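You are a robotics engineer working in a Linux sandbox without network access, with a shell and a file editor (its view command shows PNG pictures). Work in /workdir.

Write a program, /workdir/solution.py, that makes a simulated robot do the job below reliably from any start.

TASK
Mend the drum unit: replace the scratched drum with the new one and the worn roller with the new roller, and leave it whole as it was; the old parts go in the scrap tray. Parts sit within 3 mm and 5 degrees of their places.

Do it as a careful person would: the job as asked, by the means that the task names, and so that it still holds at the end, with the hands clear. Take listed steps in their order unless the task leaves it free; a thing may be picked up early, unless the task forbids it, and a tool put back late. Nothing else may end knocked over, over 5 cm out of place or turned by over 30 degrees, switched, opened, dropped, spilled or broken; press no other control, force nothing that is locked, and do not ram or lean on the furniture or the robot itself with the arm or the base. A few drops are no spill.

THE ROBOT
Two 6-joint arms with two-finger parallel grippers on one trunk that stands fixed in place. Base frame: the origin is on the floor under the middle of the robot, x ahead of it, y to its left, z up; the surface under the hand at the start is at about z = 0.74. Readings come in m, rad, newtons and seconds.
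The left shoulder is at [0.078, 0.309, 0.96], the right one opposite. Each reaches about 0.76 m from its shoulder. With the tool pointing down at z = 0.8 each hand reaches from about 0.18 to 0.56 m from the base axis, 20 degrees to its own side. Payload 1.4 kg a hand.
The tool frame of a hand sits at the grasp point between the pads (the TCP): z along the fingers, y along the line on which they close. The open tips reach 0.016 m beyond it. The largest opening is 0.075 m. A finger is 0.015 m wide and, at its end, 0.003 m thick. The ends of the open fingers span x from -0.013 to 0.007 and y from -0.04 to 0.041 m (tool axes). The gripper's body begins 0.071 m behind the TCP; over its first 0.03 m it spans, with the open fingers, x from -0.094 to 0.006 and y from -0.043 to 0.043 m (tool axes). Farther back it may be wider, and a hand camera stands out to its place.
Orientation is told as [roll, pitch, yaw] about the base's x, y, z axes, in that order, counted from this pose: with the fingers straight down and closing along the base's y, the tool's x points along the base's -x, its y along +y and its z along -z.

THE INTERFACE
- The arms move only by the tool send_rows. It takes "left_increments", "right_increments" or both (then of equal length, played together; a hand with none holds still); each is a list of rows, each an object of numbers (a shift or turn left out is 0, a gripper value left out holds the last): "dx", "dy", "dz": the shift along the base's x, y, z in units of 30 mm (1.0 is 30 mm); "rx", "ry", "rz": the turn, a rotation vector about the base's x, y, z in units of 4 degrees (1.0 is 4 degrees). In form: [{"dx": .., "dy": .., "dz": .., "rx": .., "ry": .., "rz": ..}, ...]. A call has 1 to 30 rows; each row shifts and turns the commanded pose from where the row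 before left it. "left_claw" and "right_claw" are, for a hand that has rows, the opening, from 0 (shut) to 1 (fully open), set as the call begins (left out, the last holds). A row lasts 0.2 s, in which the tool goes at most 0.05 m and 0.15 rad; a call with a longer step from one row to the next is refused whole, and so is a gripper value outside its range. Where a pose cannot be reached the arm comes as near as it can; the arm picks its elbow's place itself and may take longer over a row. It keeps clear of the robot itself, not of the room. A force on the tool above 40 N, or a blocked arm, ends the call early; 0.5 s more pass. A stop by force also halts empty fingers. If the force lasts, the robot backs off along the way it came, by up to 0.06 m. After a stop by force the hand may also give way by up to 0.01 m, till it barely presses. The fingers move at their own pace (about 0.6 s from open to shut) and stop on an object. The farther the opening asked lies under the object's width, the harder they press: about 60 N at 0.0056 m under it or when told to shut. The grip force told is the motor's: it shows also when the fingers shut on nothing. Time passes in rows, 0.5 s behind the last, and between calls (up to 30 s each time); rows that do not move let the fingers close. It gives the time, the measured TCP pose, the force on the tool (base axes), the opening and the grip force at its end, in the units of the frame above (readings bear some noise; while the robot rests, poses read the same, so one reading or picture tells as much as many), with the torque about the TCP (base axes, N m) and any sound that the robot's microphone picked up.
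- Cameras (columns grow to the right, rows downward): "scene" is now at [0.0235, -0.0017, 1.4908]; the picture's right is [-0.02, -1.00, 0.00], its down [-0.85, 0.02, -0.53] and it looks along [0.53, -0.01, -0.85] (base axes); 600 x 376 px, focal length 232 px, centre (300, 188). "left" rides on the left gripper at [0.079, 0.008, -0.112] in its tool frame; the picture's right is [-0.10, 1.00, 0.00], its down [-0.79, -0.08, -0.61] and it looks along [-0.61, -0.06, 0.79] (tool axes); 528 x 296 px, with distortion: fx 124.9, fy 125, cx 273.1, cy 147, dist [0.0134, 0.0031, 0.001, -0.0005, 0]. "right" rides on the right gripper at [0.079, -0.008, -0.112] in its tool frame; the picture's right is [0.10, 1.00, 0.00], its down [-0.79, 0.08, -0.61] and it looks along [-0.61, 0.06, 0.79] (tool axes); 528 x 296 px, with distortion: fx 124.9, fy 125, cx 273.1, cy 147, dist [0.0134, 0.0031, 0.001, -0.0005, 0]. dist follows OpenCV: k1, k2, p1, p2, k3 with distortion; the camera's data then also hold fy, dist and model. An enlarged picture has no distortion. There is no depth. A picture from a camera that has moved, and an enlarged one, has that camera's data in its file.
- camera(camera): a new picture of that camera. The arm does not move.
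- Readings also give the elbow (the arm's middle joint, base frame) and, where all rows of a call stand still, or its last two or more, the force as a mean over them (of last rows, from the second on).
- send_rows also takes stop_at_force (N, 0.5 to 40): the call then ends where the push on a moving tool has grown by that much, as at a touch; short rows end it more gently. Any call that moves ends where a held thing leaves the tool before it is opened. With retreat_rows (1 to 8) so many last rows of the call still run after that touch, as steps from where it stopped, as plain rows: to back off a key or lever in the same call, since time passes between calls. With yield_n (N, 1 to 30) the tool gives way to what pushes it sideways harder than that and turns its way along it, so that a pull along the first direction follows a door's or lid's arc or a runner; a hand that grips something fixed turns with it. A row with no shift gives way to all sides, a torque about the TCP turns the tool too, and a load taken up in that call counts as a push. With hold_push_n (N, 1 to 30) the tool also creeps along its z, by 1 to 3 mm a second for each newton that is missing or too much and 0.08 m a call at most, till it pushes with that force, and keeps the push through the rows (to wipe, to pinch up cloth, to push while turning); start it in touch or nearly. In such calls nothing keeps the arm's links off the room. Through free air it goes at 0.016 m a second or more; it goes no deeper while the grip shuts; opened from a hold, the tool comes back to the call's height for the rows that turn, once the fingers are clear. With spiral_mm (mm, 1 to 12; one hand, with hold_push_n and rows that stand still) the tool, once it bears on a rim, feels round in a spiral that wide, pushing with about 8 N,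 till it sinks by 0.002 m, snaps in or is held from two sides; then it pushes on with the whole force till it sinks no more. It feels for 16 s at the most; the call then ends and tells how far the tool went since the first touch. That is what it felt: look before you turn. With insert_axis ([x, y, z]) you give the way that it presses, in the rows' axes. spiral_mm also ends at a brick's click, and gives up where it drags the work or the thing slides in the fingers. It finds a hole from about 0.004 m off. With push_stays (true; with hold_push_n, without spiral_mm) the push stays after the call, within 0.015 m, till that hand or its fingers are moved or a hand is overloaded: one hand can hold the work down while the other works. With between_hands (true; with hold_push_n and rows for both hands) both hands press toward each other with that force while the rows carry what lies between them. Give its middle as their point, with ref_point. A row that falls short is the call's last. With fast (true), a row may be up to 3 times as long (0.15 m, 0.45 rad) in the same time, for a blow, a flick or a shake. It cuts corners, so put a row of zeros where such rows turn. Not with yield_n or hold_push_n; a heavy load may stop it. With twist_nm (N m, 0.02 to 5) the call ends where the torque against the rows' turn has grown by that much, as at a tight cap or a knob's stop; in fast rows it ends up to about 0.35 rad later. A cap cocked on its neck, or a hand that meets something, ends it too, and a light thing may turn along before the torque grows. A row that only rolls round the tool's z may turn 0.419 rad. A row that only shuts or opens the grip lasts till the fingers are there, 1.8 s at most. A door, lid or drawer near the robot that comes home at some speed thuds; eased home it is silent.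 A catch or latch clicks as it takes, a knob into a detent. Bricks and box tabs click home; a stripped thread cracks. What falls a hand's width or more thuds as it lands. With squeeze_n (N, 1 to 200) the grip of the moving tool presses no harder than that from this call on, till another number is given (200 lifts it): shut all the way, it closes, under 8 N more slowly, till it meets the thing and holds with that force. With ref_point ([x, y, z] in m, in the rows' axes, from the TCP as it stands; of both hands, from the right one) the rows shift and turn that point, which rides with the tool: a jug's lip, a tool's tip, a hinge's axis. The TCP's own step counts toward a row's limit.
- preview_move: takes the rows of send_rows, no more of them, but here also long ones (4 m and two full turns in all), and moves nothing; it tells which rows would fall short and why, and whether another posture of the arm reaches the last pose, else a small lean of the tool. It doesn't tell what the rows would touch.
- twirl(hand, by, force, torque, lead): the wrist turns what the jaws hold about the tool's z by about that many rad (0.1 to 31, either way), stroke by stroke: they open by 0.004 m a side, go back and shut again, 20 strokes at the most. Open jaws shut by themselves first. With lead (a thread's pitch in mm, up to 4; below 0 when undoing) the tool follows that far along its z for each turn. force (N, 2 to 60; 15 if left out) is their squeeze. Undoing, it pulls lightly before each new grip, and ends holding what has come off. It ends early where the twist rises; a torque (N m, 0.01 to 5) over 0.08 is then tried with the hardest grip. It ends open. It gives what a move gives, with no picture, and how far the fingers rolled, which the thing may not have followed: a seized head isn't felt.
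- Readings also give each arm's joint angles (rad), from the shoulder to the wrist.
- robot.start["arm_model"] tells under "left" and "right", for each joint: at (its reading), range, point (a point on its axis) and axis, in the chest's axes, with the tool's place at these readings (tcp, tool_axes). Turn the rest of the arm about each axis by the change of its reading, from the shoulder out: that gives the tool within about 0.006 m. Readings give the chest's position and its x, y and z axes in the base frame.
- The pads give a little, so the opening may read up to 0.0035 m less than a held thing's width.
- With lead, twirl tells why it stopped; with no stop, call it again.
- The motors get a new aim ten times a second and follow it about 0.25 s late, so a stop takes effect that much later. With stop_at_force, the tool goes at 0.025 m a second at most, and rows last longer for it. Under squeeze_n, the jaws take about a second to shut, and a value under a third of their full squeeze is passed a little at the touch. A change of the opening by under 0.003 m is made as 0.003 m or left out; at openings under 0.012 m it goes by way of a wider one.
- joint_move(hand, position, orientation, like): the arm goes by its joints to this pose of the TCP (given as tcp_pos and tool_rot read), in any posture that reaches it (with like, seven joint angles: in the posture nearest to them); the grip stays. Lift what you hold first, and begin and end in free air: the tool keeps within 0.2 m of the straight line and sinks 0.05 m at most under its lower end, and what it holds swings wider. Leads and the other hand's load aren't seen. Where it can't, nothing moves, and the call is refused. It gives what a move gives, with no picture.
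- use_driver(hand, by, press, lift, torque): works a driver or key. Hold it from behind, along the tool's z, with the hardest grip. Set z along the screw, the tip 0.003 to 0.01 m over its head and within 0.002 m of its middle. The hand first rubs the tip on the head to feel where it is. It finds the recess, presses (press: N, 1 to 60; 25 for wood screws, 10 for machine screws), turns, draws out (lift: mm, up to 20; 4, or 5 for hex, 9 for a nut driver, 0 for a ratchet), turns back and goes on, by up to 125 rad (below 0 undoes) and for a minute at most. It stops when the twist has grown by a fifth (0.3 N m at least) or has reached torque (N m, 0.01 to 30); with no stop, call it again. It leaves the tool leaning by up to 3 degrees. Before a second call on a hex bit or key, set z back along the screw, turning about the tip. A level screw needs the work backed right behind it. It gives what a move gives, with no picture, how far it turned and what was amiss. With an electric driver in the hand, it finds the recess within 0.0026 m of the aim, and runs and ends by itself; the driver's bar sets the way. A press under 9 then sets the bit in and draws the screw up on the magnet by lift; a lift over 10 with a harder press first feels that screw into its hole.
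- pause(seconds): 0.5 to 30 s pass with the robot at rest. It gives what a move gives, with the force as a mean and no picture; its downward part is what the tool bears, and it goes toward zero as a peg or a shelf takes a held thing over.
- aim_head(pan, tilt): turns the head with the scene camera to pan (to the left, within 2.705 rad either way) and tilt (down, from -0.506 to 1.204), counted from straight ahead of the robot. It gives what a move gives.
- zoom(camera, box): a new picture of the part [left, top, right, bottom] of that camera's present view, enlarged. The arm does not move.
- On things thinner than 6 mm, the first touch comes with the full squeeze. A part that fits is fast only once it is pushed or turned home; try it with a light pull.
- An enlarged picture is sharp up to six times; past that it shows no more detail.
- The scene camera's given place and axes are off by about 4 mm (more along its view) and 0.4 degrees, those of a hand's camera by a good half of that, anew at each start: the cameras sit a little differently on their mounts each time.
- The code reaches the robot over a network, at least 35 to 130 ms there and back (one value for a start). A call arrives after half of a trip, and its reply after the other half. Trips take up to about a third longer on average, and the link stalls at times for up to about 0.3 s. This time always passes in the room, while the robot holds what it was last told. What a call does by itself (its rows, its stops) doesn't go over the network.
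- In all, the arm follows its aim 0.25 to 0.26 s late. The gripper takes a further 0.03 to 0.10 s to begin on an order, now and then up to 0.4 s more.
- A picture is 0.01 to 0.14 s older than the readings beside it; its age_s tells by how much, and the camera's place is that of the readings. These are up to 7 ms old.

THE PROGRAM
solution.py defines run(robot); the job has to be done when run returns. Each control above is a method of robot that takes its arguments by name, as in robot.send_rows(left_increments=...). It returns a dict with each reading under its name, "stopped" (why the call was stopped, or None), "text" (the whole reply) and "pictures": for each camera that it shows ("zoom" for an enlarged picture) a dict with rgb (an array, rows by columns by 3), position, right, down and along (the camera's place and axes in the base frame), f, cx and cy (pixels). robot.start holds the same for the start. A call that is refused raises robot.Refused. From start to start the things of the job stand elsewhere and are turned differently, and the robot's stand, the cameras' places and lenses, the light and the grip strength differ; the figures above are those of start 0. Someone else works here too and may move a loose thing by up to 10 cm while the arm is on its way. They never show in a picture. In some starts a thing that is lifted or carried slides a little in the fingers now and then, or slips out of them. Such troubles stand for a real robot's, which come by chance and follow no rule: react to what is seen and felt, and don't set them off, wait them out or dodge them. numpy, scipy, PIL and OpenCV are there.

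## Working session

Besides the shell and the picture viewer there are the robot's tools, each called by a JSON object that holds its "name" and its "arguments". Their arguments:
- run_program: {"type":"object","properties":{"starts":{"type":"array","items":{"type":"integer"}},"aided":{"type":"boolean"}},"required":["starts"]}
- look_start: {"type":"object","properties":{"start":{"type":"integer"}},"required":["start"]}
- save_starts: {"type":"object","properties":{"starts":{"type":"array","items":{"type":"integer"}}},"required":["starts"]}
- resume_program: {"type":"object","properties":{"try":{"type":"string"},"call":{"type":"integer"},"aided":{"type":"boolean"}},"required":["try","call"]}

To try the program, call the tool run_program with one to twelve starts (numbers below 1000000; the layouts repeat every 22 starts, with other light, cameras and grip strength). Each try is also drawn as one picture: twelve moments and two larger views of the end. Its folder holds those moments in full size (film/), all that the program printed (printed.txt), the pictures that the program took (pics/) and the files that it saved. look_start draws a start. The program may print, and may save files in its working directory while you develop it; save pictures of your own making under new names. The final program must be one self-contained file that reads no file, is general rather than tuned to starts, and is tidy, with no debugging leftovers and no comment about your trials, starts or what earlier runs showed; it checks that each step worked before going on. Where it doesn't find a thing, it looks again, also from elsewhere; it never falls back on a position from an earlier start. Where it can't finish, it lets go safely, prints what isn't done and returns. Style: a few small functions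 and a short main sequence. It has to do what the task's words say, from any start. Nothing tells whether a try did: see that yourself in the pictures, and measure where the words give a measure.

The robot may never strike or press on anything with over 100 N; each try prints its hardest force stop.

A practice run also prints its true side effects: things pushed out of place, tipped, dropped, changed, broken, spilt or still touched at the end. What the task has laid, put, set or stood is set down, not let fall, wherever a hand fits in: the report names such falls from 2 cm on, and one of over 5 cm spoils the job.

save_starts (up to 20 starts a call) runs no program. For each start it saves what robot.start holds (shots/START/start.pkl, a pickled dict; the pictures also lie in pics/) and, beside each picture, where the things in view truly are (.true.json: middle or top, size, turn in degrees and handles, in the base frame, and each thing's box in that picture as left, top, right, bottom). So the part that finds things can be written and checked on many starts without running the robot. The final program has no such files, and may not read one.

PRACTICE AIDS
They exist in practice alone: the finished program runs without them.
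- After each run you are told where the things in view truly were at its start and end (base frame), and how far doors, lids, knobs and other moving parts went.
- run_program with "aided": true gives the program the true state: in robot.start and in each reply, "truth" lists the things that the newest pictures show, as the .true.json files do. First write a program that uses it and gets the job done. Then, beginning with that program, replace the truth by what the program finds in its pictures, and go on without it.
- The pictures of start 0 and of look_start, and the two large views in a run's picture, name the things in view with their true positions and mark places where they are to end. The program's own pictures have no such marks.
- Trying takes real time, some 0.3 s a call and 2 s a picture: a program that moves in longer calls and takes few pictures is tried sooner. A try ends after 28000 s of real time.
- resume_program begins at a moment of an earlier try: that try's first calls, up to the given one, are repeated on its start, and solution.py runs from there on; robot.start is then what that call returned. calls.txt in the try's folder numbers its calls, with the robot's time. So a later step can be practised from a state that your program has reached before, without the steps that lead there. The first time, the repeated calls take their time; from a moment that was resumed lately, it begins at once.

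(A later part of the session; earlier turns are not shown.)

```bash
cd /workdir && cat src/e_bench.py
```

```text
# ---------------------------------------------------------------- knowing where things are

HAND_WINDOW = np.array([[-1.3, -1.18], [1.3, 0.28]])
SLIDES, LEVEL, FALLEN = (8, 8, 0, 0, 0, 6), (8, 8, 6, 0, 0, 6), (8, 8, 6, 10, 10, 6)
STANDS, RESTS, HELD = (8, 8, 1, 1, 1, 6), (8, 8, 8, 0, 0.5, 4), (1.5, 1.5, 2, 2, 2, 2)
HAND_BY_UNIT, HAND_BY_PART = (6, 6, 6, 3, 3, 3), (2, 2, 3, 0.5, 0.5, 0.5)
SEEN, SURE = 0.45, 0.72
RACK = 12

Sighting = namedtuple('Sighting', 'weight match pose askew')


def box_points(middle, extent, height=TABLE):
    return np.array([(*np.add(middle, np.multiply(extent, signs)), height)
                     for signs in itertools.product((-1, 1), repeat=2)])


class Bench:
    """The robot, the things of the job and the ways of looking at them."""

    def __init__(self, robot):
        self.robot, self.lenses = robot, robot.start['pictures']
        readings = dict(robot.start)
        self.arms = [Arm(robot, name, readings) for name in ('left', 'right')]
        self.arms[0].other, self.arms[1].other = self.arms[::-1]
        self.scene, self.scene_doubt, self.grounds, self.tried = None, (0, 0, 6, 0.2, 0.2, 0.2), [], Counter()
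        self.housing, self.tray = Thing('housing', HOUSING), Thing('scrap tray', TRAY)
        self.guard, self.clips = guard_part(), [clip_part(-1), clip_part(1)]
        self.old_drum, self.new_drum = drum_part('scratched drum', 'moss'), drum_part('new drum', 'teal')
        self.worn_roller, self.new_roller = roller_part('worn roller', 'grey'), roller_part('new roller', 'rubber')
        self.parts = [self.guard, *self.clips, self.old_drum, self.worn_roller, self.new_drum, self.new_roller]
        for part in self.parts[:-2]:
            part.parent, part.local, part.known = self.housing, part.seat, True

    def besides(self, *things):
        """The other things whose poses are known."""
        return [other for other in (self.housing, self.tray, *self.parts) if other.known and other not in things]

    def group(self, thing):
        """A thing with all that is fixed to it."""
        root = self.housing if thing.rides(self.housing) else thing
        return [root, *(other for other in self.besides(root) if other.rides(root))]

    def others(self, subjects):
        """All that may hide the subjects."""
        return self.besides(*subjects) + [body for arm in self.arms for body in arm.bodies()]

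    def view(self, arm, points):
        """An enlarged picture of points, from an arm's camera or else from the head."""
        name, camera = (arm.name, arm.camera) if arm else ('scene', self.scene)
        lens = self.lenses[name]
        centre, size = np.array([lens['cx'], lens['cy']]), np.array(lens['rgb'].shape[1::-1])
        local = carry(inv(camera.pose), points)
        rays = local[:, :2] / np.maximum(local[:, 2:], 1)
        pixels = np.clip((np.clip(rays, *HAND_WINDOW) if arm else rays) * lens['f'] + centre, 0, size)
        span = np.clip((np.ptp(pixels, axis=0) / size).max(), 1 / 6, 1) * size
        corner = np.clip((pixels.max(0) + pixels.min(0) - span) / 2, 0, size - span)
        box = [round(edge) for edge in (*corner, *(corner + span))]
        return View(self.robot.zoom(camera=name, box=box)['pictures']['zoom'], camera)

    def overview(self, arm=None):
        return self.view(arm, box_points(AREA_MIDDLE, AREA_EXTENT))

    def view_of(self, arm, bodies, border):
        corners = np.vstack([body.corners for body in bodies])
        return self.view(arm, np.vstack([corners + way * border for way in (*np.eye(3)[:2], *-np.eye(3)[:2])]))

    def map_ground(self, part=None):
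        """Take a new overview of the table, with what the first one shows in place of a part; that one is kept too."""
        view = self.overview()
        if part:
            view.image = np.where(view.cover([part])[..., None], self.grounds[-1].view.image, view.image)
        self.grounds = [Ground(view, self.tray.corners[:, 1].min()), *self.grounds[-1:]]

    def seek(self, views, subjects, doubts):
        """Fit the bodies in doubt, if need be after a vote on the first; they stay put unless the first subject shows.

        Gives that subject's match.
        """
        start, results = [body.local for body in doubts], []
        group, mover = self.group(subjects[0]), next(iter(doubts))
        for voting, reaches in ((False, REACHES), (True, REACHES[2:]), (True, REACHES)):
            if voting:
                motion = vote(views[0], group, self.others(group))
                mover.local = (motion if mover is group[0] else inv(motion)) @ mover.local
            match = fit(views, subjects, self.others(subjects), doubts, reaches)[subjects[0]]
            results.append((match, [body.local for body in doubts]))
            for body, local in zip(doubts, start):
                body.local = local
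            if match > SURE:
                break
        match, fitted = max(results, key=lambda result: result[0])
        for body, local in zip(doubts, fitted if match > SEEN else start):
            body.local = local
        return match

    def look(self, arm, thing, detail=None):
        """Fit how the hand stands to a thing and how its load sits in it; tells if the thing is there."""
        group = self.group(thing)
        root, subjects = group[0], group + [arm.load] * bool(arm.load)
        views = [self.view_of(arm, group, 20)]
        if root in (self.housing, self.tray):
            views.append(self.view_of(None, subjects, 20))
            self.seek(views[1:], group, {root: SLIDES})
            doubts = {arm.hand: HAND_BY_UNIT, root: SLIDES}
        else:
            doubts = {root: root.doubt(FALLEN) if root.askew else RESTS if root.round else STANDS, arm.hand: HAND_BY_PART}
        if detail is not None and (root is self.housing or root.round):
            views.append(self.view(arm, box_points(detail[:2], (25, 25), detail[2])))
        if arm.load:
            arm.centre_load()
            doubts[arm.load] = HELD
        match = self.seek(views, subjects, doubts)
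        arm.learn()
        return match > SEEN

    def inspect(self, arm):
        """Fit how an arm's load sits in its hand."""
        arm.centre_load()
        part, before = arm.load, arm.load.local
        if fit([self.view_of(arm, [part], 15)], [part], self.others([part]), {part: HELD}, REACHES[1:])[part] < SEEN:
            part.local = before

    def watch(self, thing, arm=None, least=SEEN):
        """Fit a thing, about where it was, in a close picture from the head or an arm; tells if it is there."""
        group = self.group(thing)
        doubts = {thing: RESTS if thing.round else LEVEL if arm else SLIDES, self.scene: self.scene_doubt}
        return self.seek([self.view_of(arm, group, 25)], group, doubts) > least

    def spot(self, thing):
        """Where on the table the head sees a thing, and the heading of its length."""
        eye, middle = self.scene.pose[:3, 3], thing.corners.mean(0)
        return *(middle + (middle - eye) * thing.height() / (eye - middle)[2])[:2], heading(thing.pose)

    def spots(self, thing, arm):
        """Spots at which a thing may lie: where it was, where the table has changed and where its colour shows."""
        marker, view = self.guard if self.guard.rides(thing) else thing, self.overview(arm)
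        solid = marker.solids[0]
        length, width, _ = solid.high - solid.low
        height = carry(thing.rests[0] @ inv(thing.pose), marker.corners)[:, 2].mean() + 6 * thing.round
        changes = [] if arm or solid.colour in HUES else [ground.change(view) for ground in self.grounds]
        taken = view.cover(self.others([self.housing, self.tray, *self.group(thing)]) if changes else self.twins(thing))
        taken[[0, -1]] = taken[:, [0, -1]] = True
        found = [self.spot(thing)] * bool(self.grounds)
        for scores in (*changes, likeness(view.image, solid.colour)):
            found += bars(top_view(view, np.where(taken, np.median(scores), scores), TABLE + height), length, width, 4)
        return found

    def twins(self, thing):
        """The things that a thing may be mistaken for."""
        return [other for other in self.besides(thing) if other.solids is thing.solids or other.round and thing.round]

    def attitudes(self, thing):
        """Lots of ways (height, tilt, roll) for a thing to lie, to be tried in turn: on the table or its rack, or askew."""
        proper, heights = [(0, 0, 0), *[(RACK, 0, 0)] * thing.round], range(4, 70, 12)
        if thing in self.clips:
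            return [proper + [(height, 0, 0) for height in heights]]
        askew = itertools.product(heights, range(-12, 13, 6), (0,) if thing.round else (-30, 0, 30))
        return [proper, list(askew)] if thing in self.parts else [proper]

    def guesses(self, thing, spot, attitudes):
        """Poses in which a thing may lie on the head's line of sight to a spot, and whether each is askew."""
        eye = self.scene.pose[:3, 3]
        turns = range(0, 360, 20) if thing in self.clips else (0,) if thing.round else (0, 180)
        for (height, tilt, roll), extra, rest in itertools.product(attitudes, turns, thing.rests):
            place = shift(*(spot[:2] + (eye[:2] - spot[:2]) * height / (eye[2] - TABLE)), TABLE + height)
            yield place @ turn('z', spot[2] + extra) @ turn('y', tilt) @ turn('x', roll) @ rest, height not in (0, RACK)

    def is_propped(self, thing):
        """Whether there is more under a thing than the bare table."""
        return (not self.grounds or self.grounds[-1].room[cells(thing.corners)].min() < 6
                or thing.gap_to(self.besides(thing)) < 8)

    def sight(self, view, thing, guess, askew):
        """What a view tells of a thing near a guessed pose. One that lies free on the table counts as likelier."""
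        group, start = self.group(thing), thing.local
        thing.local, others = guess, self.others(group)
        thing.local = vote(view, group, others) @ guess
        match = fit([view], group, others, {thing: thing.doubt(FALLEN if askew else LEVEL)}, REACHES[2:])[thing]
        own = view.cover([thing])
        weight = evidence(view, group, others) * (1 + match) / 2
        weight *= (own & ~view.cover(self.twins(thing))).sum() > 0.3 * own.sum()
        fitted, height = thing.local, thing.height()
        thing.local = shift(z=-height) @ fitted
        touches = thing in self.parts and thing.gap_to(self.besides(thing)) == 0
        if askew or touches or thing in self.parts and height > (3 if thing.round else 9):
            thing.local = shift(z=max(-height, 0)) @ fitted
            weight *= 1 if thing.round and not askew else 0.88 - abs(height) / 1000
            weight *= 1 if self.is_propped(thing) else 0.6
        sighting, thing.local = Sighting(weight, match, thing.local, askew), start
        return sighting

    def best_sighting(self, thing, arm, spot, attitudes):
        """The likeliest pose of a thing near a spot, and the view that shows it."""
        guesses = list(self.guesses(thing, spot, attitudes))
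        view = self.view_of(arm, [Body(body.solids, guess @ inv(thing.pose) @ body.pose)
                                  for guess, _ in (guesses[0], guesses[-1]) for body in self.group(thing)], 35)
        return max((self.sight(view, thing, *guess) for guess in guesses), key=lambda found: found.weight), view

    def search(self, thing, arm=None):
        """Look for a thing all over the table, from the head or from an arm; tells if it was found."""
        start, sightings = thing.local, []
        for attitudes, spot in itertools.product(self.attitudes(thing), self.spots(thing, arm)):
            sightings.append(self.best_sighting(thing, arm, spot, attitudes)[0])
            sightings.sort(key=lambda sighting: -sighting.weight)
            if sightings[0].match > SURE and sightings[0].weight > 10:
                break
        for weight, _, thing.local, thing.askew in sightings[:2]:
            if weight > 5 and self.watch(thing, arm, SEEN + 0.1):
                thing.known = True
                return True
        thing.local = start
        return False

    def lies(self, part):
        """Whether the head's camera sees a loose part where and how it was left."""
        if not part.known or part.parent or not self.watch(part):
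            return False
        if part.round:
            return True
        best, view = self.best_sighting(part, None, self.spot(part), [(0, 0, 0)])
        return 1.25 * evidence(view, [part], self.others([part])) > best.weight

    def seated(self, part):
        """Whether the head's camera sees a part in its seat; if so, it is taken to be there."""
        if any(other.parent is self.housing and (other.seat == part.seat).all() for other in self.twins(part)):
            return False
        before, part.parent, part.local = (part.parent, part.local), self.housing, part.seat
        view = self.view_of(None, [part], 15)
        match = fit([view], [part], self.others([part]), {part: (1, 1, 1, 1, 1, 1)}, REACHES[2:])[part]
        there = match > (0.2 if part.round else 0.5) and self.misfit(part, part.seat).max() < 5
        part.parent, part.local = (self.housing, part.seat) if there else before
        part.known |= there
        return there

    def misfit(self, part, seat):
        """How far the ends of a part are from those of a seat, along the housing's axes."""
        ends = np.array([part.solids[0].low, part.solids[0].high]) * (1, not part.round, 0)
        return abs(carry(inv(self.housing.pose) @ part.pose, ends) - carry(seat, ends)).max(0)

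    def align_camera(self, arm):
        """Find where a hand's camera sits on its mount from how it sees the open fingertips."""
        tips, roots = ([Body(finger(side, sections, colour), shift(y=side * arm.gap / 2), arm.hand) for side in (-1, 1)]
                       for sections, colour in ((FINGER_SECTIONS[:2], 'black'), (FINGER_SECTIONS[1:], 'robot')))
        before = arm.camera.local
        matches = fit([self.view_of(arm, tips, 8)], tips, roots, {arm.camera: (3, 3, 5, 0, 0, 0)})
        if min(matches.values()) < 0.45:
            arm.camera.local = before
            return False
        return True
```

```bash
cd /workdir && cat src/f_plan.py
```

```text
# ---------------------------------------------------------------- choosing hands and grips

HOVER = 55
HOLD_FORCE, PULL_FORCE, PUSH_FORCE, UNIT_WEIGHT = 28, 9, 29, 5.5
EASY_LEANS, STEEP_LEANS = (-13, 43), (-53, 58)

Grip = namedtuple('Grip', 'frame width cost', defaults=(0,))
Plan = namedtuple('Plan', 'cost arm grip stance')
Stance = namedtuple('Stance', 'cost pose rest')
Hold = namedtuple('Hold', 'cost arm frame skin')
Place = namedtuple('Place', 'cost pose leans tilts force', defaults=(STEEP_LEANS, (), 0))


def tip_pose(lean, depth):
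    """The tool leaning towards x, with the fingertips' lowest corner depth under the origin."""
    corner = max(7.3 * np.sin(np.radians(lean)), -4 * np.sin(np.radians(lean)))
    return turn('y', -lean) @ DOWN @ shift(-1.5, 0, (depth - 0.8 * corner) / np.cos(np.radians(lean)) - 16)


def finger_skin(frame, gap):
    return np.vstack([carry(frame, (FINGER_SKIN + (0, gap / 2, 0)) * (1, side, 1)) for side in (-1, 1)])


@functools.cache
def grips(part):
    """Ways to hold a part: the tool's pose in the part's frame and the width between the pads."""
    found, body = [], Body(part.solids, np.eye(4))
    flips, leans = ((0,), range(-10, 45, 5)) if part.round else ((0, 180), range(-180, 180, 5))
    for site, flip, lean in itertools.product(part.sites, flips, leans):
        slant = (lean + 45) % 90 - 45
        frame = site.frame @ turn('z', flip) @ turn('y', slant - lean) @ tip_pose(slant, site.depth)
        if body.distance(finger_skin(frame, site.width + 12)) > 0.8 and body.distance(carry(frame, PALM_SKIN)) > 5:
            found.append(Grip(frame, site.width, site.cost))
    return found


def stances(part, place, grip):
    """The poses in which a part fills a place or, once let go, sinks into it."""
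    frame = place.pose
    if part.round:
        side = np.cross((0, 0, 1), frame[:3, 0])
        frame = pose(frame[:3, 3], np.c_[frame[:3, 0], side / norm(side), np.cross(frame[:3, 0], side / norm(side))])
        return [Stance((roll / 40) ** 2, *[frame @ turn('z', flip) @ turn('x', roll)] * 2)
                for flip in (0, 180) for roll in range(-40, 50, 10)]
    tilted = [Stance(cost, frame @ tilt, frame) for cost, tilt in place.tilts]
    return [Stance(0, frame, frame), *(stance for stance in tilted if abs(stance.pose[2] @ grip.frame[:, 1]) < 0.1)]


def lean_of(frame):
    return np.degrees(np.arctan2(*-frame[2, ::2]))


def strain(arm, frame, force):
    """A cost for how near to its limits an arm works at a pose and above it, and how far it gives under a force."""
    margin = min(arm.margin(frame), arm.margin(shift(z=HOVER) @ frame))
    if margin < 0.1:
        return np.inf
    give = norm(between(frame, arm.bearing(frame, force))[:3]) if force else 0
    return 12 * max(0.4 - margin, 0) ** 2 + (give / 70) ** 2


def has_room(bench, arm, frame, gap, obstacles, play):
    """Whether the fingers, the palm and the links stay clear of the table and of what lies on it."""
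    fingers, points = finger_skin(frame, gap), arm.skin(frame)
    low = points[points[:, 2] < TABLE + 35]
    return ((low[:, 2] > TABLE + 15).all() and (not len(low) or bench.grounds[0].plain[cells(low)].all())
            and fingers[:, 2].min() > TABLE - 2 + play and STAND.distance(points) > 5
            and all(body.distance(fingers) > play and body.distance(points) > 8 for body in obstacles))


def is_open_above(part, frame, grip, play):
    """Whether the open fingers can go straight up from their grip on a part at a pose."""
    fingers = finger_skin(frame @ grip.frame, grip.width + 12)
    return Body(part.solids, frame).distance(np.vstack([fingers + (0, 0, rise) for rise in (4, 9, 16, 26)])) > play


def best_stance(bench, arm, part, grip, places, play=0.8):
    """The cheapest stance in which an arm can hold a part at one of the places with a grip, if any."""
    options = []
    for place in places:
        for stance in stances(part, place, grip) if part.round or abs(lean_of(place.pose @ grip.frame)) < 110 else ():
            frame = stance.pose @ grip.frame
            lean = lean_of(frame)
            if place.leans[0] < lean < place.leans[1] and abs(frame[2, 1]) < 0.7:
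                cost = place.cost + ((lean - 8) / 50) ** 2 + (lean < EASY_LEANS[0]) + strain(arm, frame, place.force)
                options += [stance._replace(cost=stance.cost + cost)] * bool(cost < np.inf)
    options.sort(key=lambda stance: stance.cost)
    return next((stance for stance in options[:16] if is_open_above(part, stance.pose, grip, play)
                 and has_room(bench, arm, stance.pose @ grip.frame, grip.width + 12, bench.besides(part), play)), None)


def kind(arm, frame):
    """What similar grips or holds have in common."""
    return arm, *frame[:3, 1].round()


def plans(bench, part, places):
    """Ways to take a part so that it can go to one of the places, best first."""
    found = []
    for arm, grip in itertools.product(bench.arms, grips(part)):
        taking = best_stance(bench, arm, part, grip, [Place(0, part.pose)])
        leaving = taking and best_stance(bench, arm, part, grip, places)
        if leaving:
            cost = taking.cost + leaving.cost + grip.cost + bench.tried[kind(arm, grip.frame)]
            found.append(Plan(cost, arm, grip, taking.pose))
    return sorted(found, key=lambda plan: plan.cost)


def holds(part):
    """Ways to press on the hopper so that the housing stays down while a part is pulled: cost and tool pose."""
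    for x, y in itertools.product((-117, -55, -25, 0, 25, 55, 117), (20, 33.5)):
        load = (HOLD_FORCE * np.array([x, y]) - PULL_FORCE * part.seat[:2, 3]) / (HOLD_FORCE + UNIT_WEIGHT - PULL_FORCE)
        tipping = (abs(load) / (139, 39)).max()
        if tipping < 1:
            for tilt, towards, spin in itertools.product((0, 12, 24, 36), range(0, 360, 45), range(0, 360, 45)):
                if tilt or not towards:
                    axes = turn('z', towards) @ turn('y', -tilt) @ turn('z', spin) @ DOWN
                    lowest = carry(axes, list(itertools.product((-4, 7.3), (-2.8, 2.8), [16])))
                    tip = lowest[lowest[:, 2] < lowest[:, 2].min() + 1].mean(0)
                    yield tipping ** 4 + (tilt / 60) ** 2, shift(x, y, 34.5) @ pose(-tip) @ axes


def usable_holds(bench, arm, part):
    """The holds that an arm has room for, each with points on the arm as it holds."""
    for cost, hold in holds(part):
        there = shift(z=5) @ bench.housing.pose @ hold
        cost += strain(arm, there, HOLD_FORCE) + bench.tried[kind(arm, hold)]
        if cost < np.inf and has_room(bench, arm, there, 0, bench.besides(), play=3.5):
            if STAND.distance(arm.skin(arm.bearing(there, HOLD_FORCE + 6))) > 5:
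                yield Hold(cost, arm, hold, np.vstack([arm.skin(there), carry(there, FINGER_SKIN)]))


def work_together(bench, plan, hold):
    """Whether one arm can pull at a part while the other holds the housing, with room to spare."""
    holding, pulling = bench.housing.pose @ hold.frame, plan.stance @ plan.grip.frame
    if any(body.distance(hold.skin) < 25 for rise in (0, HOVER) for body in plan.arm.bodies(shift(z=rise) @ pulling)):
        return False
    paths = {arm: thinned(arm.route([shift(z=HOVER) @ frame])) for arm, frame in ((hold.arm, holding), (plan.arm, pulling))}
    paths[hold.arm] += [hold.arm.bearing(hold.arm.forward(hold.arm.motors(holding)), HOLD_FORCE + 6)] * 3
    nearer = shift(y=-12 * plan.arm.side) @ plan.arm.forward(plan.arm.motors(pulling))
    paths[plan.arm] += [shift(z=rise) @ nearer for rise in (HOVER, HOVER / 2, 0)]
    return is_passable(bench.robot, paths)


def plan_with_hold(bench, part, options):
    """The best plan for pulling a part, and the other arm's hold that keeps the housing down meanwhile."""
    usable = {arm: list(usable_holds(bench, arm, part)) for arm in bench.arms}
    pairs = [(plan, hold) for plan in options[:24] for hold in usable[plan.arm.other]]
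    pairs.sort(key=lambda pair: pair[0].cost + pair[1].cost)
    return next((pair for pair in pairs if work_together(bench, *pair)), (None, None))


def table_places(bench, part, rest, count, spacing):
    """Free places on the table for a part to lie in a rest. Clips show best on dark ground."""
    ground, seat, found = bench.grounds[0], bench.housing.pose @ part.seat, []
    spots = GRID[::5, ::5][ground.room[::5, ::5] > 6]
    x, y = spots.T
    costs = (np.hypot(x - seat[0, 3], y - seat[1, 3]) / 500 + np.maximum(x - 480, 290 - x).clip(0) / 100
             + 2.5 * ground.brightness[cells(spots)] * (part in bench.clips))
    for turned in range(-180, 180, 15):
        rim = np.unique(np.round(carry(turn('z', heading(seat) + turned) @ rest, part.skin)[:, :2] / 4), axis=0) * 4
        room = ground.room[cells(spots[:, None] + rim)].min(1)
        found.append(np.c_[costs + (45 - room).clip(0) / 25 + abs(turned) / 200, spots, 0 * x + turned][room > 6])
    found, places, tilts = np.vstack(found), [], [] if part.round else part.tilts(rest)
    while len(found) and len(places) < count:
        cost, *best = found[found[:, 0].argmin()]
        frame = shift(*best[:2], TABLE) @ turn('z', heading(seat) + best[2]) @ rest
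        places.append(Place(cost, frame, STEEP_LEANS, tilts))
        found = found[norm((found[:, 1:] - best) * (1, 1, 1.7), axis=1) > spacing]
    return places


def parking_places(bench, part):
    return table_places(bench, part, part.rests[0], 60, 45)


def stopovers(bench, part, places):
    """Places on the table, in any rest, from which a hand can take a part to one of the places."""
    onward = [(leaving.cost + grip.cost, arm, grip) for arm, grip in itertools.product(bench.arms, grips(part))
              if (leaving := best_stance(bench, arm, part, grip, places))]
    onward, found = sorted(onward, key=lambda way: way[0]), []
    for place in (place for rest in part.rests for place in table_places(bench, part, rest, 250, 65)):
        costs = (cost + taking.cost for cost, arm, grip in onward
                 if (taking := best_stance(bench, arm, part, grip, [Place(0, place.pose)])))
        found += [place._replace(cost=place.cost + cost) for cost in itertools.islice(costs, 1)]
    return found


def tray_places(bench, part):
    """Lanes along the scrap tray that are free for a rod."""
    lanes = [bench.tray.pose @ shift(0, y, 4) @ part.rests[0] for y in (-30, -20, 0, 20, 30)]
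    gaps = [min([30] + [thing.distance(carry(lane, part.skin)) for thing in bench.besides(part, bench.tray)])
            for lane in lanes]
    return [Place(cost + (30 - gap) / 30, lane) for lane, gap, cost in zip(lanes, gaps, (0.1, 0, 0.6, 0, 0.1)) if gap > 3]


def seat_places(bench, part):
    turns = (0, 180) if part in bench.clips else (0,)
    return [Place(angle / 900, bench.housing.pose @ part.seat @ turn('z', angle), EASY_LEANS,
                  force=0 if part.round else PUSH_FORCE) for angle in turns]


def vantage(bench, x, y):
    """A free arm and a pose from which its camera looks down on a place."""
    options = []
    for arm, yaw, lean in itertools.product(bench.arms, range(-120, 121, 30), (0, 15, 30, 45)):
        frame = shift(x, y, TABLE) @ turn('z', yaw) @ turn('y', -lean) @ DOWN @ shift(-15, 0, -150 - lean / 2)
        if not arm.load and STAND.distance(arm.skin(frame)) > 10 and arm.margin(frame) > 0.1:
            cost = 12 * max(0.4 - arm.margin(frame), 0) ** 2 + (lean / 40) ** 2 + abs(yaw) / 400
            options.append((cost + bench.tried[arm, yaw], arm, yaw, frame))
    if not options:
        raise Trouble('no hand can look there')
    _, arm, yaw, frame = min(options, key=lambda option: option[0])
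    bench.tried[arm, yaw] += 1
    return arm, frame
```

```bash
cd /workdir && cat src/g_job.py src/z_main.py
```

```text
# ---------------------------------------------------------------- moves

CRUISE = TABLE + 92
GENTLE, FIRM = 22, 200


def carrier(bench, part):
    return next((arm for arm in bench.arms if arm.load is part), None)


def fly(arm, target, gap=None):
    """Go up, over everything on the table and down to a pose, with whatever the hand carries."""
    load = np.vstack([HAND_SKIN, *([carry(arm.load.local, arm.load.skin)] if arm.load else [])])
    rise, drop = (max(CRUISE - carry(frame, load)[:, 2].min(), 0) for frame in (arm.pose, target))
    if rise > 3:
        arm.step([0, 0, rise])
    arm.travel(shift(z=drop) @ target, load, gap=gap)
    if norm(arm.way(shift(z=drop) @ target)[:3]) > 30:
        raise Trouble('the arm was held up')
    arm.settle(target, 4)


def withdraw(arm):
    """Take an arm straight up and out of the head's view."""
    arm.ease()
    if norm(arm.way(arm.home)[:3]) > 30:
        arm.step([0, 0, max(CRUISE + 30 - arm.pose[2, 3], 1)], pace=12)
        arm.travel(arm.home)


def withdraw_both(bench):
    """A hand that holds the housing down goes last."""
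    for arm in sorted(bench.arms, key=lambda arm: arm.touch is not None):
        withdraw(arm)


def look_round(bench, thing):
    """Look for a thing with the hands' cameras: where it should be, then to either side. Tells if it was found."""
    x, y = thing.pose[:2, 3]
    for aside in (0, 150, -150):
        arm, frame = vantage(bench, np.clip(x, 280, 640), np.clip(y + aside, -400, 500))
        fly(arm, frame, 75)
        if bench.housing.known:
            bench.look(arm, bench.housing)
        found = bench.search(thing, arm)
        withdraw(arm)
        if found:
            bench.watch(thing)
            return True
    return False


def find(bench, thing):
    """Find a thing where it was last seen or else anywhere."""
    if not (thing.known and bench.watch(thing) or bench.search(thing) or look_round(bench, thing)):
        raise Missing(f'the {thing.name} is not to be seen')


def locate(bench, part):
    """Find a part where it was left, in its seat or anywhere; one that has strayed is also seen from close by."""
    if not (bench.lies(part) or bench.seated(part)):
        part.lose()
        if not bench.search(part) | look_round(bench, part):
            raise Missing(f'the {part.name} is not to be seen')


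def close_in(bench, arm, thing, local, gap, rise=14):
    """Bring the hand to a pose that is given in a thing's frame, looking on the way."""
    fly(arm, shift(z=HOVER) @ thing.pose @ local, gap)
    if not bench.look(arm, thing):
        if not thing.rides(bench.housing):
            thing.lose()
        raise Trouble(f'the {thing.name} is not where it was')
    for _ in range(4):
        arm.settle(shift(z=rise) @ thing.pose @ local, 1.5)
        if not bench.look(arm, thing, (thing.pose @ local @ shift(z=16))[:3, 3]):
            raise Trouble(f'the {thing.name} is lost from sight')
        error = arm.way(shift(z=rise) @ thing.pose @ local)
        if norm(error[:2]) < 3 and norm(error[3:]) < 0.03:
            break
    arm.settle(shift(z=4) @ thing.pose @ local, pace=8)
    arm.go(thing.pose @ local, pace=3)


def hold_down(bench, arm, hold):
    bench.tried[kind(arm, hold)] += 0.3
    close_in(bench, arm, bench.housing, hold, 0, rise=35)
    arm.snapped = False
    arm.press(HOLD_FORCE)
    if arm.force() < HOLD_FORCE - 8:
        raise Trouble('the finger found no hold on the housing')


def grasp(arm, part, width):
    """Close the fingers on a part, higher up if they meet what it sits on. A gentle grip lets a push fit slide out."""
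    for _ in range(3):
        arm.grip(0, squeeze_n=FIRM if part.round else GENTLE)
        excess = arm.gap + 1 - width
        if abs(excess) < 2.5:
            return
        arm.grip(width + 12)
        if excess < 0:
            break
        arm.step([0, 0, 3], after=[STILL])
    raise Trouble(f'the grip missed the {part.name}')


def take(bench, arm, part, grip):
    """Grip a part and lift it clear."""
    close_in(bench, arm, part, grip.frame, grip.width + 12)
    grasp(arm, part, grip.width)
    parent, local = part.parent, part.local
    lift = part.entry + 14 if parent else 20
    arm.hold(part)
    part.fast = part.askew = False
    arm.step([0, 0, lift], pace=3, after=[STILL] * 2)
    if arm.force() < -7:
        arm.step([0, 0, -lift], pace=3)
        release(arm)
        part.parent, part.local = parent, local
        raise Trouble(f'the {part.name} is stuck')
    if not part.round:
        arm.grip(0, squeeze_n=FIRM)


def pick_up(bench, part, places):
    """Take a part so that it can go to one of the places; the other hand holds the housing against a pull."""
    options = plans(bench, part, places)
    snapped = options and part.parent is bench.housing and not part.round
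    plan, hold = plan_with_hold(bench, part, options) if snapped else (next(iter(options), None), None)
    if plan is None:
        return False
    bench.tried[kind(plan.arm, plan.grip.frame)] += 0.5
    part.local = part.local @ inv(part.pose) @ plan.stance
    if hold:
        hold_down(bench, hold.arm, hold.frame)
    take(bench, plan.arm, part, plan.grip)
    if hold:
        withdraw(hold.arm)
    return True


def release(arm):
    arm.load.attach(None)
    arm.load = None
    arm.grip(arm.gap + 11)
    arm.step([0, 0, 35], pace=8)


def set_down(bench, arm, part, stance, ground=None):
    """Lower a part till it touches the table, or another ground, and let go."""
    place = stance.pose
    fly(arm, shift(z=45) @ place @ inv(part.local))
    if ground:
        local = inv(ground.pose) @ place
        if not bench.look(arm, ground):
            raise Trouble(f'the {ground.name} is not where it was')
        place = ground.pose @ local
        arm.settle(shift(z=45) @ place @ inv(part.local), 3)
    else:
        bench.inspect(arm)
    arm.settle(shift(z=6) @ place @ inv(part.local), 2, pace=10)
    arm.press(0)
    arm.ease()
    release(arm)
    part.local = shift(*(part.pose - place)[:2, 3]) @ place @ inv(stance.pose) @ stance.rest


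def lay_in_tray(bench, arm, part, stance):
    set_down(bench, arm, part, stance, bench.tray)


def line_up(bench, arm, part, seat, rise):
    """Hold a part over its seat, correcting till the camera sees it there."""
    focus = seat @ shift(-122 * part.round)
    for _ in range(6):
        arm.settle(shift(z=rise) @ bench.housing.pose @ seat @ inv(part.local))
        detail = None if part is bench.guard else (shift(z=rise - 8) @ bench.housing.pose @ focus)[:3, 3]
        if not bench.look(arm, bench.housing, detail):
            raise Trouble('the housing is lost from sight')
        if (bench.misfit(part, shift(z=rise) @ seat) < (0.8, 1.5 if part.round else 0.8, 2.5)).all():
            return


def sink(bench, arm, part, seat, rise):
    """Lower a part into the housing; if it does not follow, lift it out again. Tells if it followed."""
    arm.go(shift(z=rise) @ bench.housing.pose @ seat @ inv(part.local), pace=3)
    bench.look(arm, bench.housing)
    followed = bench.misfit(part, shift(z=rise) @ seat)[2] < 7.8
    if not followed:
        arm.step([0, 0, part.entry + 10 - rise], pace=4)
        bench.look(arm, bench.housing)
    return followed


def insert(bench, arm, part, stance):
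    """Put a part into the housing, push it home if it snaps, and let go."""
    seat = inv(bench.housing.pose) @ stance.pose
    fly(arm, shift(z=part.entry + 25) @ stance.pose @ inv(part.local))
    if not bench.look(arm, bench.housing):
        raise Trouble('the housing is not where it was')
    for _ in range(3):
        line_up(bench, arm, part, seat, part.entry + 5)
        arm.snapped = False
        if all(sink(bench, arm, part, seat, rise) for rise in ((part.entry - 14, 0) if part.round else (0,))):
            break
    else:
        raise Trouble(f'the {part.name} catches on the housing')
    if not part.round:
        arm.press(PUSH_FORCE)
        arm.ease(rest=8)
    release(arm)
    part.parent, part.local, part.fast = bench.housing, seat, arm.snapped


# ---------------------------------------------------------------- the job

def is_parked(bench, part):
    return part.parent is None and part.height() < 3 and part.gap_to([bench.housing, bench.tray]) > 8


def is_scrapped(bench, part):
    return (abs(carry(inv(bench.tray.pose), part.corners)) < (152, 57, 52)).all()


def is_mounted(bench, part):
    return part.parent is bench.housing and (part.round or part.fast)


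Goal = namedtuple('Goal', 'words places leave reached')
PARK = Goal('set aside', parking_places, set_down, is_parked)
SCRAP = Goal('in the scrap tray', tray_places, lay_in_tray, is_scrapped)
MOUNT = Goal('fitted', seat_places, insert, is_mounted)


def advance(bench, part, goal):
    """Take a part to its goal or, if no hand can do that in one go, to a place on the table that is a step nearer."""
    bench.map_ground(part)
    places, leave = goal.places(bench, part), goal.leave
    for _ in range(4):
        if carrier(bench, part) or pick_up(bench, part, places):
            arm = carrier(bench, part)
            stance = best_stance(bench, arm, part, Grip(inv(part.local), arm.gap - 2), places, play=-1)
            if stance:
                return leave(bench, arm, part, stance)
        places, leave = stopovers(bench, part, places), set_down
    raise Missing(f'no way to move the {part.name} is found')


def take_stock(bench, part, goal):
    """See where a part and the things that it goes between are now; a dropped part may hide the housing."""
    if not (bench.watch(bench.housing) or part.known):
        locate(bench, part)
    for thing in (bench.housing, bench.tray) if goal is SCRAP else (bench.housing,):
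        find(bench, thing)
    if not carrier(bench, part):
        locate(bench, part)


def bring(bench, part, goal):
    """Work on a part till it is seen at its goal."""
    bench.tried.clear()
    misses = 0
    for attempts_left in range(14, -1, -1):
        try:
            withdraw_both(bench)
            take_stock(bench, part, goal)
            if not carrier(bench, part) and goal.reached(bench, part):
                return True
            if attempts_left:
                advance(bench, part, goal)
        except (Trouble, bench.robot.Refused) as trouble:
            print(f'{part.name}: {trouble}')
            misses += isinstance(trouble, Missing)
            if misses == 3:
                break
    return False


def survey(bench):
    """Move the arms out of the view, find the things and set up the hands' cameras."""
    for arm in bench.arms:
        arm.travel(arm.home, gap=75)
    bench.robot.aim_head(pan=0.05, tilt=1.05)
    bench.scene = Body([], camera_pose(bench.robot.camera(camera='scene')['pictures']['scene']))
    find(bench, bench.housing)
    bench.scene_doubt = np.zeros(6)
    for thing in (bench.tray, bench.new_drum, bench.new_roller):
        find(bench, thing)
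    for arm in bench.arms:
        for y in (60, 160, 260):
            arm.travel(shift(270, bench.housing.pose[1, 3] + y * arm.side, CRUISE + 25) @ DOWN)
            if bench.align_camera(arm):
                break
        withdraw(arm)
    bench.map_ground()


def job_steps(bench):
    """Each part with its goal, in order; the last steps look over what still shows of the work."""
    fasteners, old_parts = (*bench.clips, bench.guard), (bench.old_drum, bench.worn_roller)
    stages = ((fasteners[::-1], PARK), (old_parts, SCRAP), ((bench.new_roller, bench.new_drum, *fasteners), MOUNT),
              (old_parts, SCRAP), (bench.clips, MOUNT))
    return [(part, goal) for parts, goal in stages for part in parts]


def let_go(bench):
    """Set down what a hand still holds and take both hands away."""
    for arm in bench.arms:
        if arm.load:
            bring(bench, arm.load, PARK)
    withdraw_both(bench)


def run(robot):
    bench = Bench(robot)
    steps, reached = job_steps(bench), {}
    try:
        survey(bench)
        for part, goal in steps:
            reached[part] = bring(bench, part, goal) and goal
            if not reached[part] and (goal is not SCRAP or part.parent is bench.housing):
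                break
            let_go(bench)
    except (Trouble, robot.Refused) as trouble:
        print(trouble)
    with contextlib.suppress(Trouble, robot.Refused):
        let_go(bench)
    undone = [f'the {part.name} is not {goal.words}' for part, goal in dict(steps).items() if reached.get(part) != goal]
    print(f'Not done: {"; ".join(undone)}.' if undone else 'The drum unit is mended.')
```

```bash
cd /workdir && cat dev.py build.py ed.py exp_t.py rec.py chg.py chg2.py lg.sh; ls runs | tail -40; df -h . | tail -1
```

```text
import pickle, time, traceback, sys
np.set_printoptions(precision=1,suppress=True,linewidth=200)
_log=open('log.txt','w')
def log(*a):
    _log.write(' '.join(str(x) for x in a)+'\n'); _log.flush()
def show(d): return np.r_[d[:3],np.degrees(d[3:])].round(1)
def xyz(T): return np.r_[T[:3,3],Rotation.from_matrix(T[:3,:3]).as_euler('xyz',degrees=True)].round(1)
class Spy:
    n=0; truth=None; last=None
    def __init__(s,r): s.r=r; s.start=r.start; s.Refused=r.Refused
    def __getattr__(s,name):
        f=getattr(s.r,name)
        def call(**kw):
            r=f(**kw); Spy.n+=1
            if r.get('truth'): Spy.truth=r['truth']
            if name=='send_rows':
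                for h in('left','right'):
                    if h+'_increments' not in kw: continue
                    extra=[l[:200] for l in r['text'].split('\n') if not l.startswith(('left_','right_','chest','head','clock','left joints','right joints'))]
                    log(f'    #{Spy.n}',h[0],'t',r['clock'],'p',(np.array(r[h+'_tcp_pos'])*1000).round(1),np.degrees(r[h+'_tool_rot']).round(1),'F',np.array(r[h+'_wrist_force']),'g',round(r[h+'_finger_gap']*1000,1),round(r[h+'_finger_force']),extra or '')
            return r
        return call
def tr(*names):
    if Spy.truth is None: return
    t=Spy.truth['things'] if isinstance(Spy.truth,dict) else Spy.truth
    log('   truth',[(x['name'],x['centre'],x['yaw'],x['tilt']) for x in t if any(n in x['name'] for n in names) and 'centre' in x])
def draw(view,subjects,others,scale=1,gamma=0.6,dots=True):
    im=cv2.resize((255*(view.rgb/255.)**gamma).astype(np.uint8),None,fx=scale,fy=scale,interpolation=cv2.INTER_CUBIC)
    P,N,C,_=outline(view,subjects,others)
    if dots and len(P):
        sc=view.focal/np.median(P[:,2]); o,st=find_edges(view,view.pixels(P),N,C,max(3,round(1.5*sc)))
        for q,a,b in zip(view.pixels(P),o,st): cv2.circle(im,tuple(((q+0.5)*scale*16-8).astype(int)),int(8*scale**.7),(255,0,255) if b<=3 else (0,255,255) if abs(a)<max(1.5,0.7*sc) else (255,255,0) if a>0 else (0,0,255),-1,cv2.LINE_8,4)
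    return im[...,::-1].copy()
def _name(b): return getattr(b,'name','hand' if b.solids is PALM else 'cam' if not b.solids else 'tip')
def _err(b):
    if Spy.truth is None: return
    t=Spy.truth['things'] if isinstance(Spy.truth,dict) else Spy.truth
    c=[x for x in t if _name(b) in x['name'] and 'centre' in x]
    if not c: return
    C=np.vstack([s.corners for s in b.solids]); m=carry(b.pose,(C.min(0)+C.max(0))/2); x=min(c,key=lambda x:norm(np.array(x['centre'])*1000-m))
    return np.r_[m-np.array(x['centre'])*1000,(heading(b.pose)-x['yaw']+45)%90-45]
_fit=fit; _k=[0]
def fit(views,subjects,others,doubts,reaches=REACHES):
    _k[0]+=1; before={b:b.local for b in doubts}; guess=sys._getframe(1).f_code.co_name=='sight'
    if guess: return _fit(views,subjects,others,doubts,reaches)
    small=[{k:v for k,v in vars(w).items() if k not in('image','edges')} for w in views]
    if not guess: pickle.dump((small,subjects,others,doubts,reaches),open(f'f{_k[0]:03}.pkl','wb'))
    M=_fit(views,subjects,others,doubts,reaches)
    sh=lambda b:{'housing':'H','scratched drum':'od','new drum':'nd','worn roller':'wr','new roller':'nr','scrap tray':'tray','guard':'G','clip':'c'}.get(_name(b),_name(b))
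    fm=lambda a:'['+' '.join(f'{x+0:g}' for x in np.round(a,1)+0.)+']'
    log(f'  f{_k[0]:03} #{Spy.n} v{len(views)}',' '.join(f'{sh(s)}{M[s]*100:.0f}' for s in subjects),'|',' '.join(f'{sh(b)}{fm(xyz(inv(before[b])@b.local))}' for b in doubts if np.any(doubts[b])),'| at',fm(xyz(subjects[0].pose)[[0,1,2,5]]),*[f'{sh(b)}-true{fm(e)}' for b in subjects if b in doubts for e in [_err(b)] if e is not None])
    ims=[draw(v,subjects,others) for v in views]; ims=[np.pad(i,((0,max(j.shape[0] for j in ims)-i.shape[0]),(0,0),(0,0))) for i in ims]; cv2.imwrite(f'f{_k[0]:03}.jpg',np.hstack(ims),[cv2.IMWRITE_JPEG_QUALITY,92])
    return M
class _P(pickle.Pickler):
    pass
def _dump(obj,f):
    small,subjects,others,doubts,reaches=obj; ids={}; out=[]
    def b(x):
        if x is None: return None
        if id(x) not in ids:
            ids[id(x)]=len(out); out.append(None)
            out[ids[id(x)]]=dict(name=_name(x),solids=[(s.corners,s.colour) for s in x.solids],local=x.local,parent=b(x.parent))
        return ids[id(x)]
    _pd(dict(views=[{**v,'camera':b(v['camera']),'rgb':cv2.imencode('.png',v['rgb'])[1]} for v in small],subjects=[b(x) for x in subjects],others=[b(x) for x in others],doubts={b(k):v for k,v in doubts.items()},reaches=reaches,bodies=out),f)
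_pd=pickle.dump
class pickle: dump=staticmethod(_dump)
def _wrap(name,after=None):
    f=globals()[name]
    def g(*a,**k):
        log(name,*[getattr(x,'name') for x in a if hasattr(x,'name')],f'#{Spy.n}')
        r=f(*a,**k)
        if after: after(r,*a)
        return r
    globals()[name]=g
for _n in('bring','hold_down','set_down','insert','line_up','release','sink','look_round','stopovers'): _wrap(_n)
PARK=PARK._replace(leave=set_down)
_wrap('take',lambda r,bench,arm,part,grip:log('   grip',xyz(grip.frame@DOWN),grip.width))
_misfit=Bench.misfit
def misfit(bench,part,seat):
    r=_misfit(bench,part,seat); log('   misfit',r,xyz(inv(seat)@inv(bench.housing.pose)@part.pose)); return r
Bench.misfit=misfit
_print=print
def print(*a): log('PRINT',*a); _print(*a)
_overview=Bench.overview
def _o(self,arm=None):
    view=_overview(self,arm); cv2.imwrite(f'over_{Spy.n}.jpg',view.rgb[...,::-1]); return view
Bench.overview=_o
_spots=Bench.spots
def _g(self,thing,arm):
    g=_spots(self,thing,arm); log('  search',thing.name,arm and arm.name,f'#{Spy.n}',np.round(g).astype(int).tolist()); tr(thing.name); return g
Bench.spots=_g
_best=Bench.best_sighting; _j=[0]
def _b(self,thing,arm,spot,heights):
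    t=time.time(); s,view=_best(self,thing,arm,spot,heights); _j[0]+=1; before=thing.local; thing.local=s.pose; g=self.group(thing)
    log(f'   s{_j[0]:03}',thing.name,np.round(spot),'ev %.0f m %.2f'%s[:2],'askew'*bool(s.askew),xyz(s.pose),'h %.0f'%thing.height(),'err',_err(thing),'%.0fs'%(time.time()-t))
    cv2.imwrite(f's{_j[0]:03}.jpg',draw(view,g,self.others(g))); thing.local=before
    if len(heights)>1 or self.grounds:
        with open(f's{_j[0]:03}.pkl','wb') as f: _dump(([{k:v for k,v in vars(view).items() if k not in('image','edges')}],[thing],self.others([thing]),{self.scene:spot},heights),f)
    return s,view
Bench.best_sighting=_b
_run=run
def run(robot):
    try: _run(Spy(robot))
    except Exception:
        log(traceback.format_exc()); _print(traceback.format_exc()[-200:])
import sys,pickle
# usage: build.py [final] | build.py dev exp.py
import glob,os
mods=sorted(glob.glob('src/[a-y]_*.py'))
src=''.join(open(f).read() for f in mods)
if sys.argv[1]=='final':
    src+=open('src/z_main.py').read()
else:
    arm={s:pickle.load(open(f'shots/{s}/start.pkl','rb'))['arm_model'] for s in [0]}
    if os.path.exists('src/z_main.py'): src+=open('src/z_main.py').read()
    src+='\nARM=%r\n'%arm[0]+open('dev.py').read()+''.join(open(f).read() for f in sys.argv[2:])
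open('solution.py','w').write(src)
def edit(p, pairs):
    s=open(p).read()
    for a,b in pairs:
        if isinstance(a,tuple):
            i=s.index(a[0]); j=s.index(a[1],i) if a[1] else len(s); s=s[:i]+b+s[j:]
        else:
            assert s.count(a)==1,(p,a,s.count(a)); s=s.replace(a,b)
    open(p,'w').write(s)

# rehearsal of drops: the fingers are opened on the way (development only)
_rng=None; _plan=None; _left=[None]; _count=[0]
_send=Arm.send; _hold=Arm.hold
def hold(arm,part):
    global _rng,_plan
    if _rng is None:
        _rng=np.random.default_rng(int(abs(arm.robot.start['left_tcp_pos'][0])*1e5)+SEED); _plan=PLAN(_rng); log('DROPS',_plan)
    _count[0]+=1; key=(part.name,'out' if part.parent else 'in'); _left[0]=None
    if key in _plan: _plan.remove(key); _left[0]=_rng.uniform(20,190)
    _hold(arm,part)
def send(arm,steps,gap=None,**o):
    if arm.load and _left[0] is not None and gap is None:
        for i,s in enumerate(steps):
            _left[0]-=norm(s[:3])
            if _left[0]<0:
                _left[0]=None; _send(arm,steps[:i+1],**o); log('DROP',arm.load.name,xyz(arm.load.pose))
                for g in (min((arm.gap+10)/75,1),0): arm.robot.send_rows(**{arm.name+'_increments':as_rows([STILL]),arm.name+'_claw':g})
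                return _send(arm,steps[i+1:] or [STILL],**o)
    return _send(arm,steps,gap,**o)
Arm.send=send; Arm.hold=hold
SEED=2
def PLAN(r):
    keys=[('guard','out'),('guard','in'),('clip','out'),('clip','in'),('clip','out'),('scratched drum','out'),('worn roller','out'),('new roller','in'),('new drum','in')]
    return [keys[i] for i in r.choice(len(keys),3,replace=False)]
from chg import *
import warnings; warnings.simplefilter('ignore')
def E(v): return pose(v[:3],Rotation.from_euler('xyz',v[3:],degrees=True).as_matrix())
def rebuild(run,fit_no,over):
    """the bench as it was at a logged fit"""
    s=int(run.split('start')[1]); b=fake(s%22); V,S,O,D,_=load(f'{run}/f{fit_no:03}.pkl'); P=overs(run); L=open(run+'/log.txt').read()
    n0=int(re.search(r'bring guard #(\d+)',L)[1]); first=max(n for n in P if n<=n0); b.scene=Body([],V[0].camera.pose)
    for t in (b.housing,b.tray,*b.parts): t.known=False
    for x in S+O:
        t=next((t for t in (b.housing,b.tray,*b.parts) if t.name==x.name and not t.known),None)
        if t: t.known=True; t.parent=None; t.local=x.pose; t.was=x
    for t in b.parts:
        if t.known and t.was.parent is not None and t.was.parent.name=='housing': t.attach(b.housing)
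    b.grounds=[Ground(View(P[n],b.scene),b.tray.corners[:,1].min()) for n in (over,first)]
    for a in b.arms: a.hand.local=a.home
    b.overviews=P
    return b
def why(b,part,places=None):
    out=Counter()
    for arm in b.arms:
        for grip in grips(part):
            for place in places or [Place(0,part.pose)]:
              for st in stances(part,place,grip):
                F=st.pose@grip.frame; l=lean_of(F)
                if not(place.leans[0]<l<place.leans[1] and abs(F[2,1])<0.7): continue
                if strain(arm,F,0)==np.inf: out[arm.name,'reach']+=1; continue
                f,p=finger_skin(F,grip.width+12),arm.skin(F); low=p[p[:,2]<TABLE+35]; r=[]
                if not (low[:,2]>TABLE+15).all(): r.append('palm low')
                if len(low) and not b.grounds[0].plain[cells(low)].all(): r.append('not plain')
                if f[:,2].min()<TABLE-1.2: r.append('finger low')
                if STAND.distance(p)<=5: r.append('stand')
                r+=['f:'+o.name for o in b.besides(part) if o.distance(f)<=0.8]+['p:'+o.name for o in b.besides(part) if o.distance(p)<=8]
                if not is_open_above(part,st.pose,grip,0.8): r.append('above')
                out[arm.name,grip.width,*r]+=1
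    return dict(out)
if __name__=='__main__':
    b=rebuild('runs/043_start48',3243,171); c=next(c for c in b.clips if c.parent is None); print(xyz(c.pose)); print(why(b,c)); c.local=shift(-1.5,0,2.6)@c.local; print(why(b,c))
    b=rebuild('runs/043_start55',7179,863); print(why(b,b.guard))
from off import *
import sys,re
def overs(run):
    """overview pictures by call number"""
    out={}
    for f in glob.glob(run+'/over_*.jpg'):
        n=int(re.findall(r'over_(\d+)',f)[0]); im=cv2.imread(f).astype(float)
        if im.shape[0]!=376: continue
        out[n]=im
    Z=[f[:-4] for f in sorted(glob.glob(run+'/pics/*_zoom.png'))]; f0=pic(Z[0])['f']
    P=[pic(z) for z in Z if abs(json.load(open(z+'.json'))['f']-f0)<6]; P=[p for p in P if p['rgb'].shape[0]==376]
    return {n:min(P,key=lambda p:abs(p['rgb'][...,::-1]-im).mean()) for n,im in sorted(out.items())}
if __name__=='__main__':
    O=overs(sys.argv[1]); print(list(O)); a,b,c=map(int,sys.argv[2:5]); cam=Body([],camera_pose(O[a]))
    V={n:View(O[n],cam) for n in (a,b,c)}
    ims=[np.clip(abs(np.log((V[c].image+15)/(V[k].image+15))).max(-1)*800,0,255) for k in (a,b)]
    g=lambda v:cv2.GaussianBlur(v.image,(0,0),1.0)
    ims+=[np.clip(128+np.log((g(V[c]).mean(-1)+15)/(g(V[k]).mean(-1)+15))*600,0,255) for k in (a,b)]
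    cv2.imwrite('t.png',np.vstack([np.hstack(ims[:2]),np.hstack(ims[2:])]).astype(np.uint8))
from chg import *
b=fake(0); T={p.name:p for p in b.parts}; rows=[]
for run in sorted(glob.glob('runs/04[023]_*')):
    L=open(run+'/log.txt').read()
    if 'look_round' not in L: continue
    O=overs(run); n0=int(re.search(r'bring guard #(\d+)',L)[1]); first=max(n for n in O if n<=n0); cam=Body([],camera_pose(O[first]))
    m=re.search(r'cam\[([^]]*)\]',L); d=[float(x) for x in m[1].split()]; cam.local=cam.local@pose(d[:3],Rotation.from_euler('xyz',d[3:],degrees=True).as_matrix())
    V0=View(O[first],cam); ch=None
    for line in L[L.index('bring guard'):].split('\n'):
        if m:=re.match(r'\s+search (.*) None #(\d+)',line):
            V=View(O[int(m[2])],cam); ch=abs(cv2.GaussianBlur(np.log((V.image+15)/(V0.image+15)),(0,0),1.0)).max(-1)
        elif line.startswith(('bring','take','PRINT')): ch=None
        elif ch is not None and (m:=re.match(r'\s+(s\d+) (.*?) \[[^]]*\] ev (-?\d+) m ([\d.]+) (askew)? \[([^]]*)\] h (\S+) err (.*) \d+s',line)) and m[2] in T:
            v=[float(x) for x in m[6].split()]; P=pose(v[:3],Rotation.from_euler('xyz',v[3:],degrees=True).as_matrix())
            px=V.pixels(carry(inv(cam.pose)@P,T[m[2]].skin)); c=V.sample(px[None],ch)[0]
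            e=None if m[8]=='None' else np.array([float(x) for x in m[8].strip('[] ').split()])
            if float(m[4])>0.5: print(run[5:],m[1],m[2],'ev',m[3],'m',m[4],'TRUE ' if e is not None and norm(e[:2])<14 else 'false',m[5] or '',np.round(v[:3]),'share %.2f %.2f'%((c>0.05).mean(),(c>0.08).mean()))
#!/bin/bash
# usage: lg.sh run [from-pattern] 
f=$(ls -d runs/$1*/ | head -1)log.txt
grep -v '^    #' $f | grep -v guess | sed 's/  */ /g; s/-0\. /0 /g; s/\. / /g' | cut -c1-210
035_start16
036_start10
036_start11
036_start13
036_start17
036_start18
036_start19
036_start20
036_start21
037_start0
038_start11
038_start17
038_start18
039_start11
039_start17
040_start14
040_start18
041_start33
042_start34
042_start35
042_start36
042_start37
042_start38
042_start39
042_start40
042_start41
042_start42
042_start43
042_start44
042_start46
043_start45
043_start47
043_start48
043_start49
043_start50
043_start51
043_start52
043_start53
043_start54
043_start55
/dev/vda        252G   13G   69G  16% /
```

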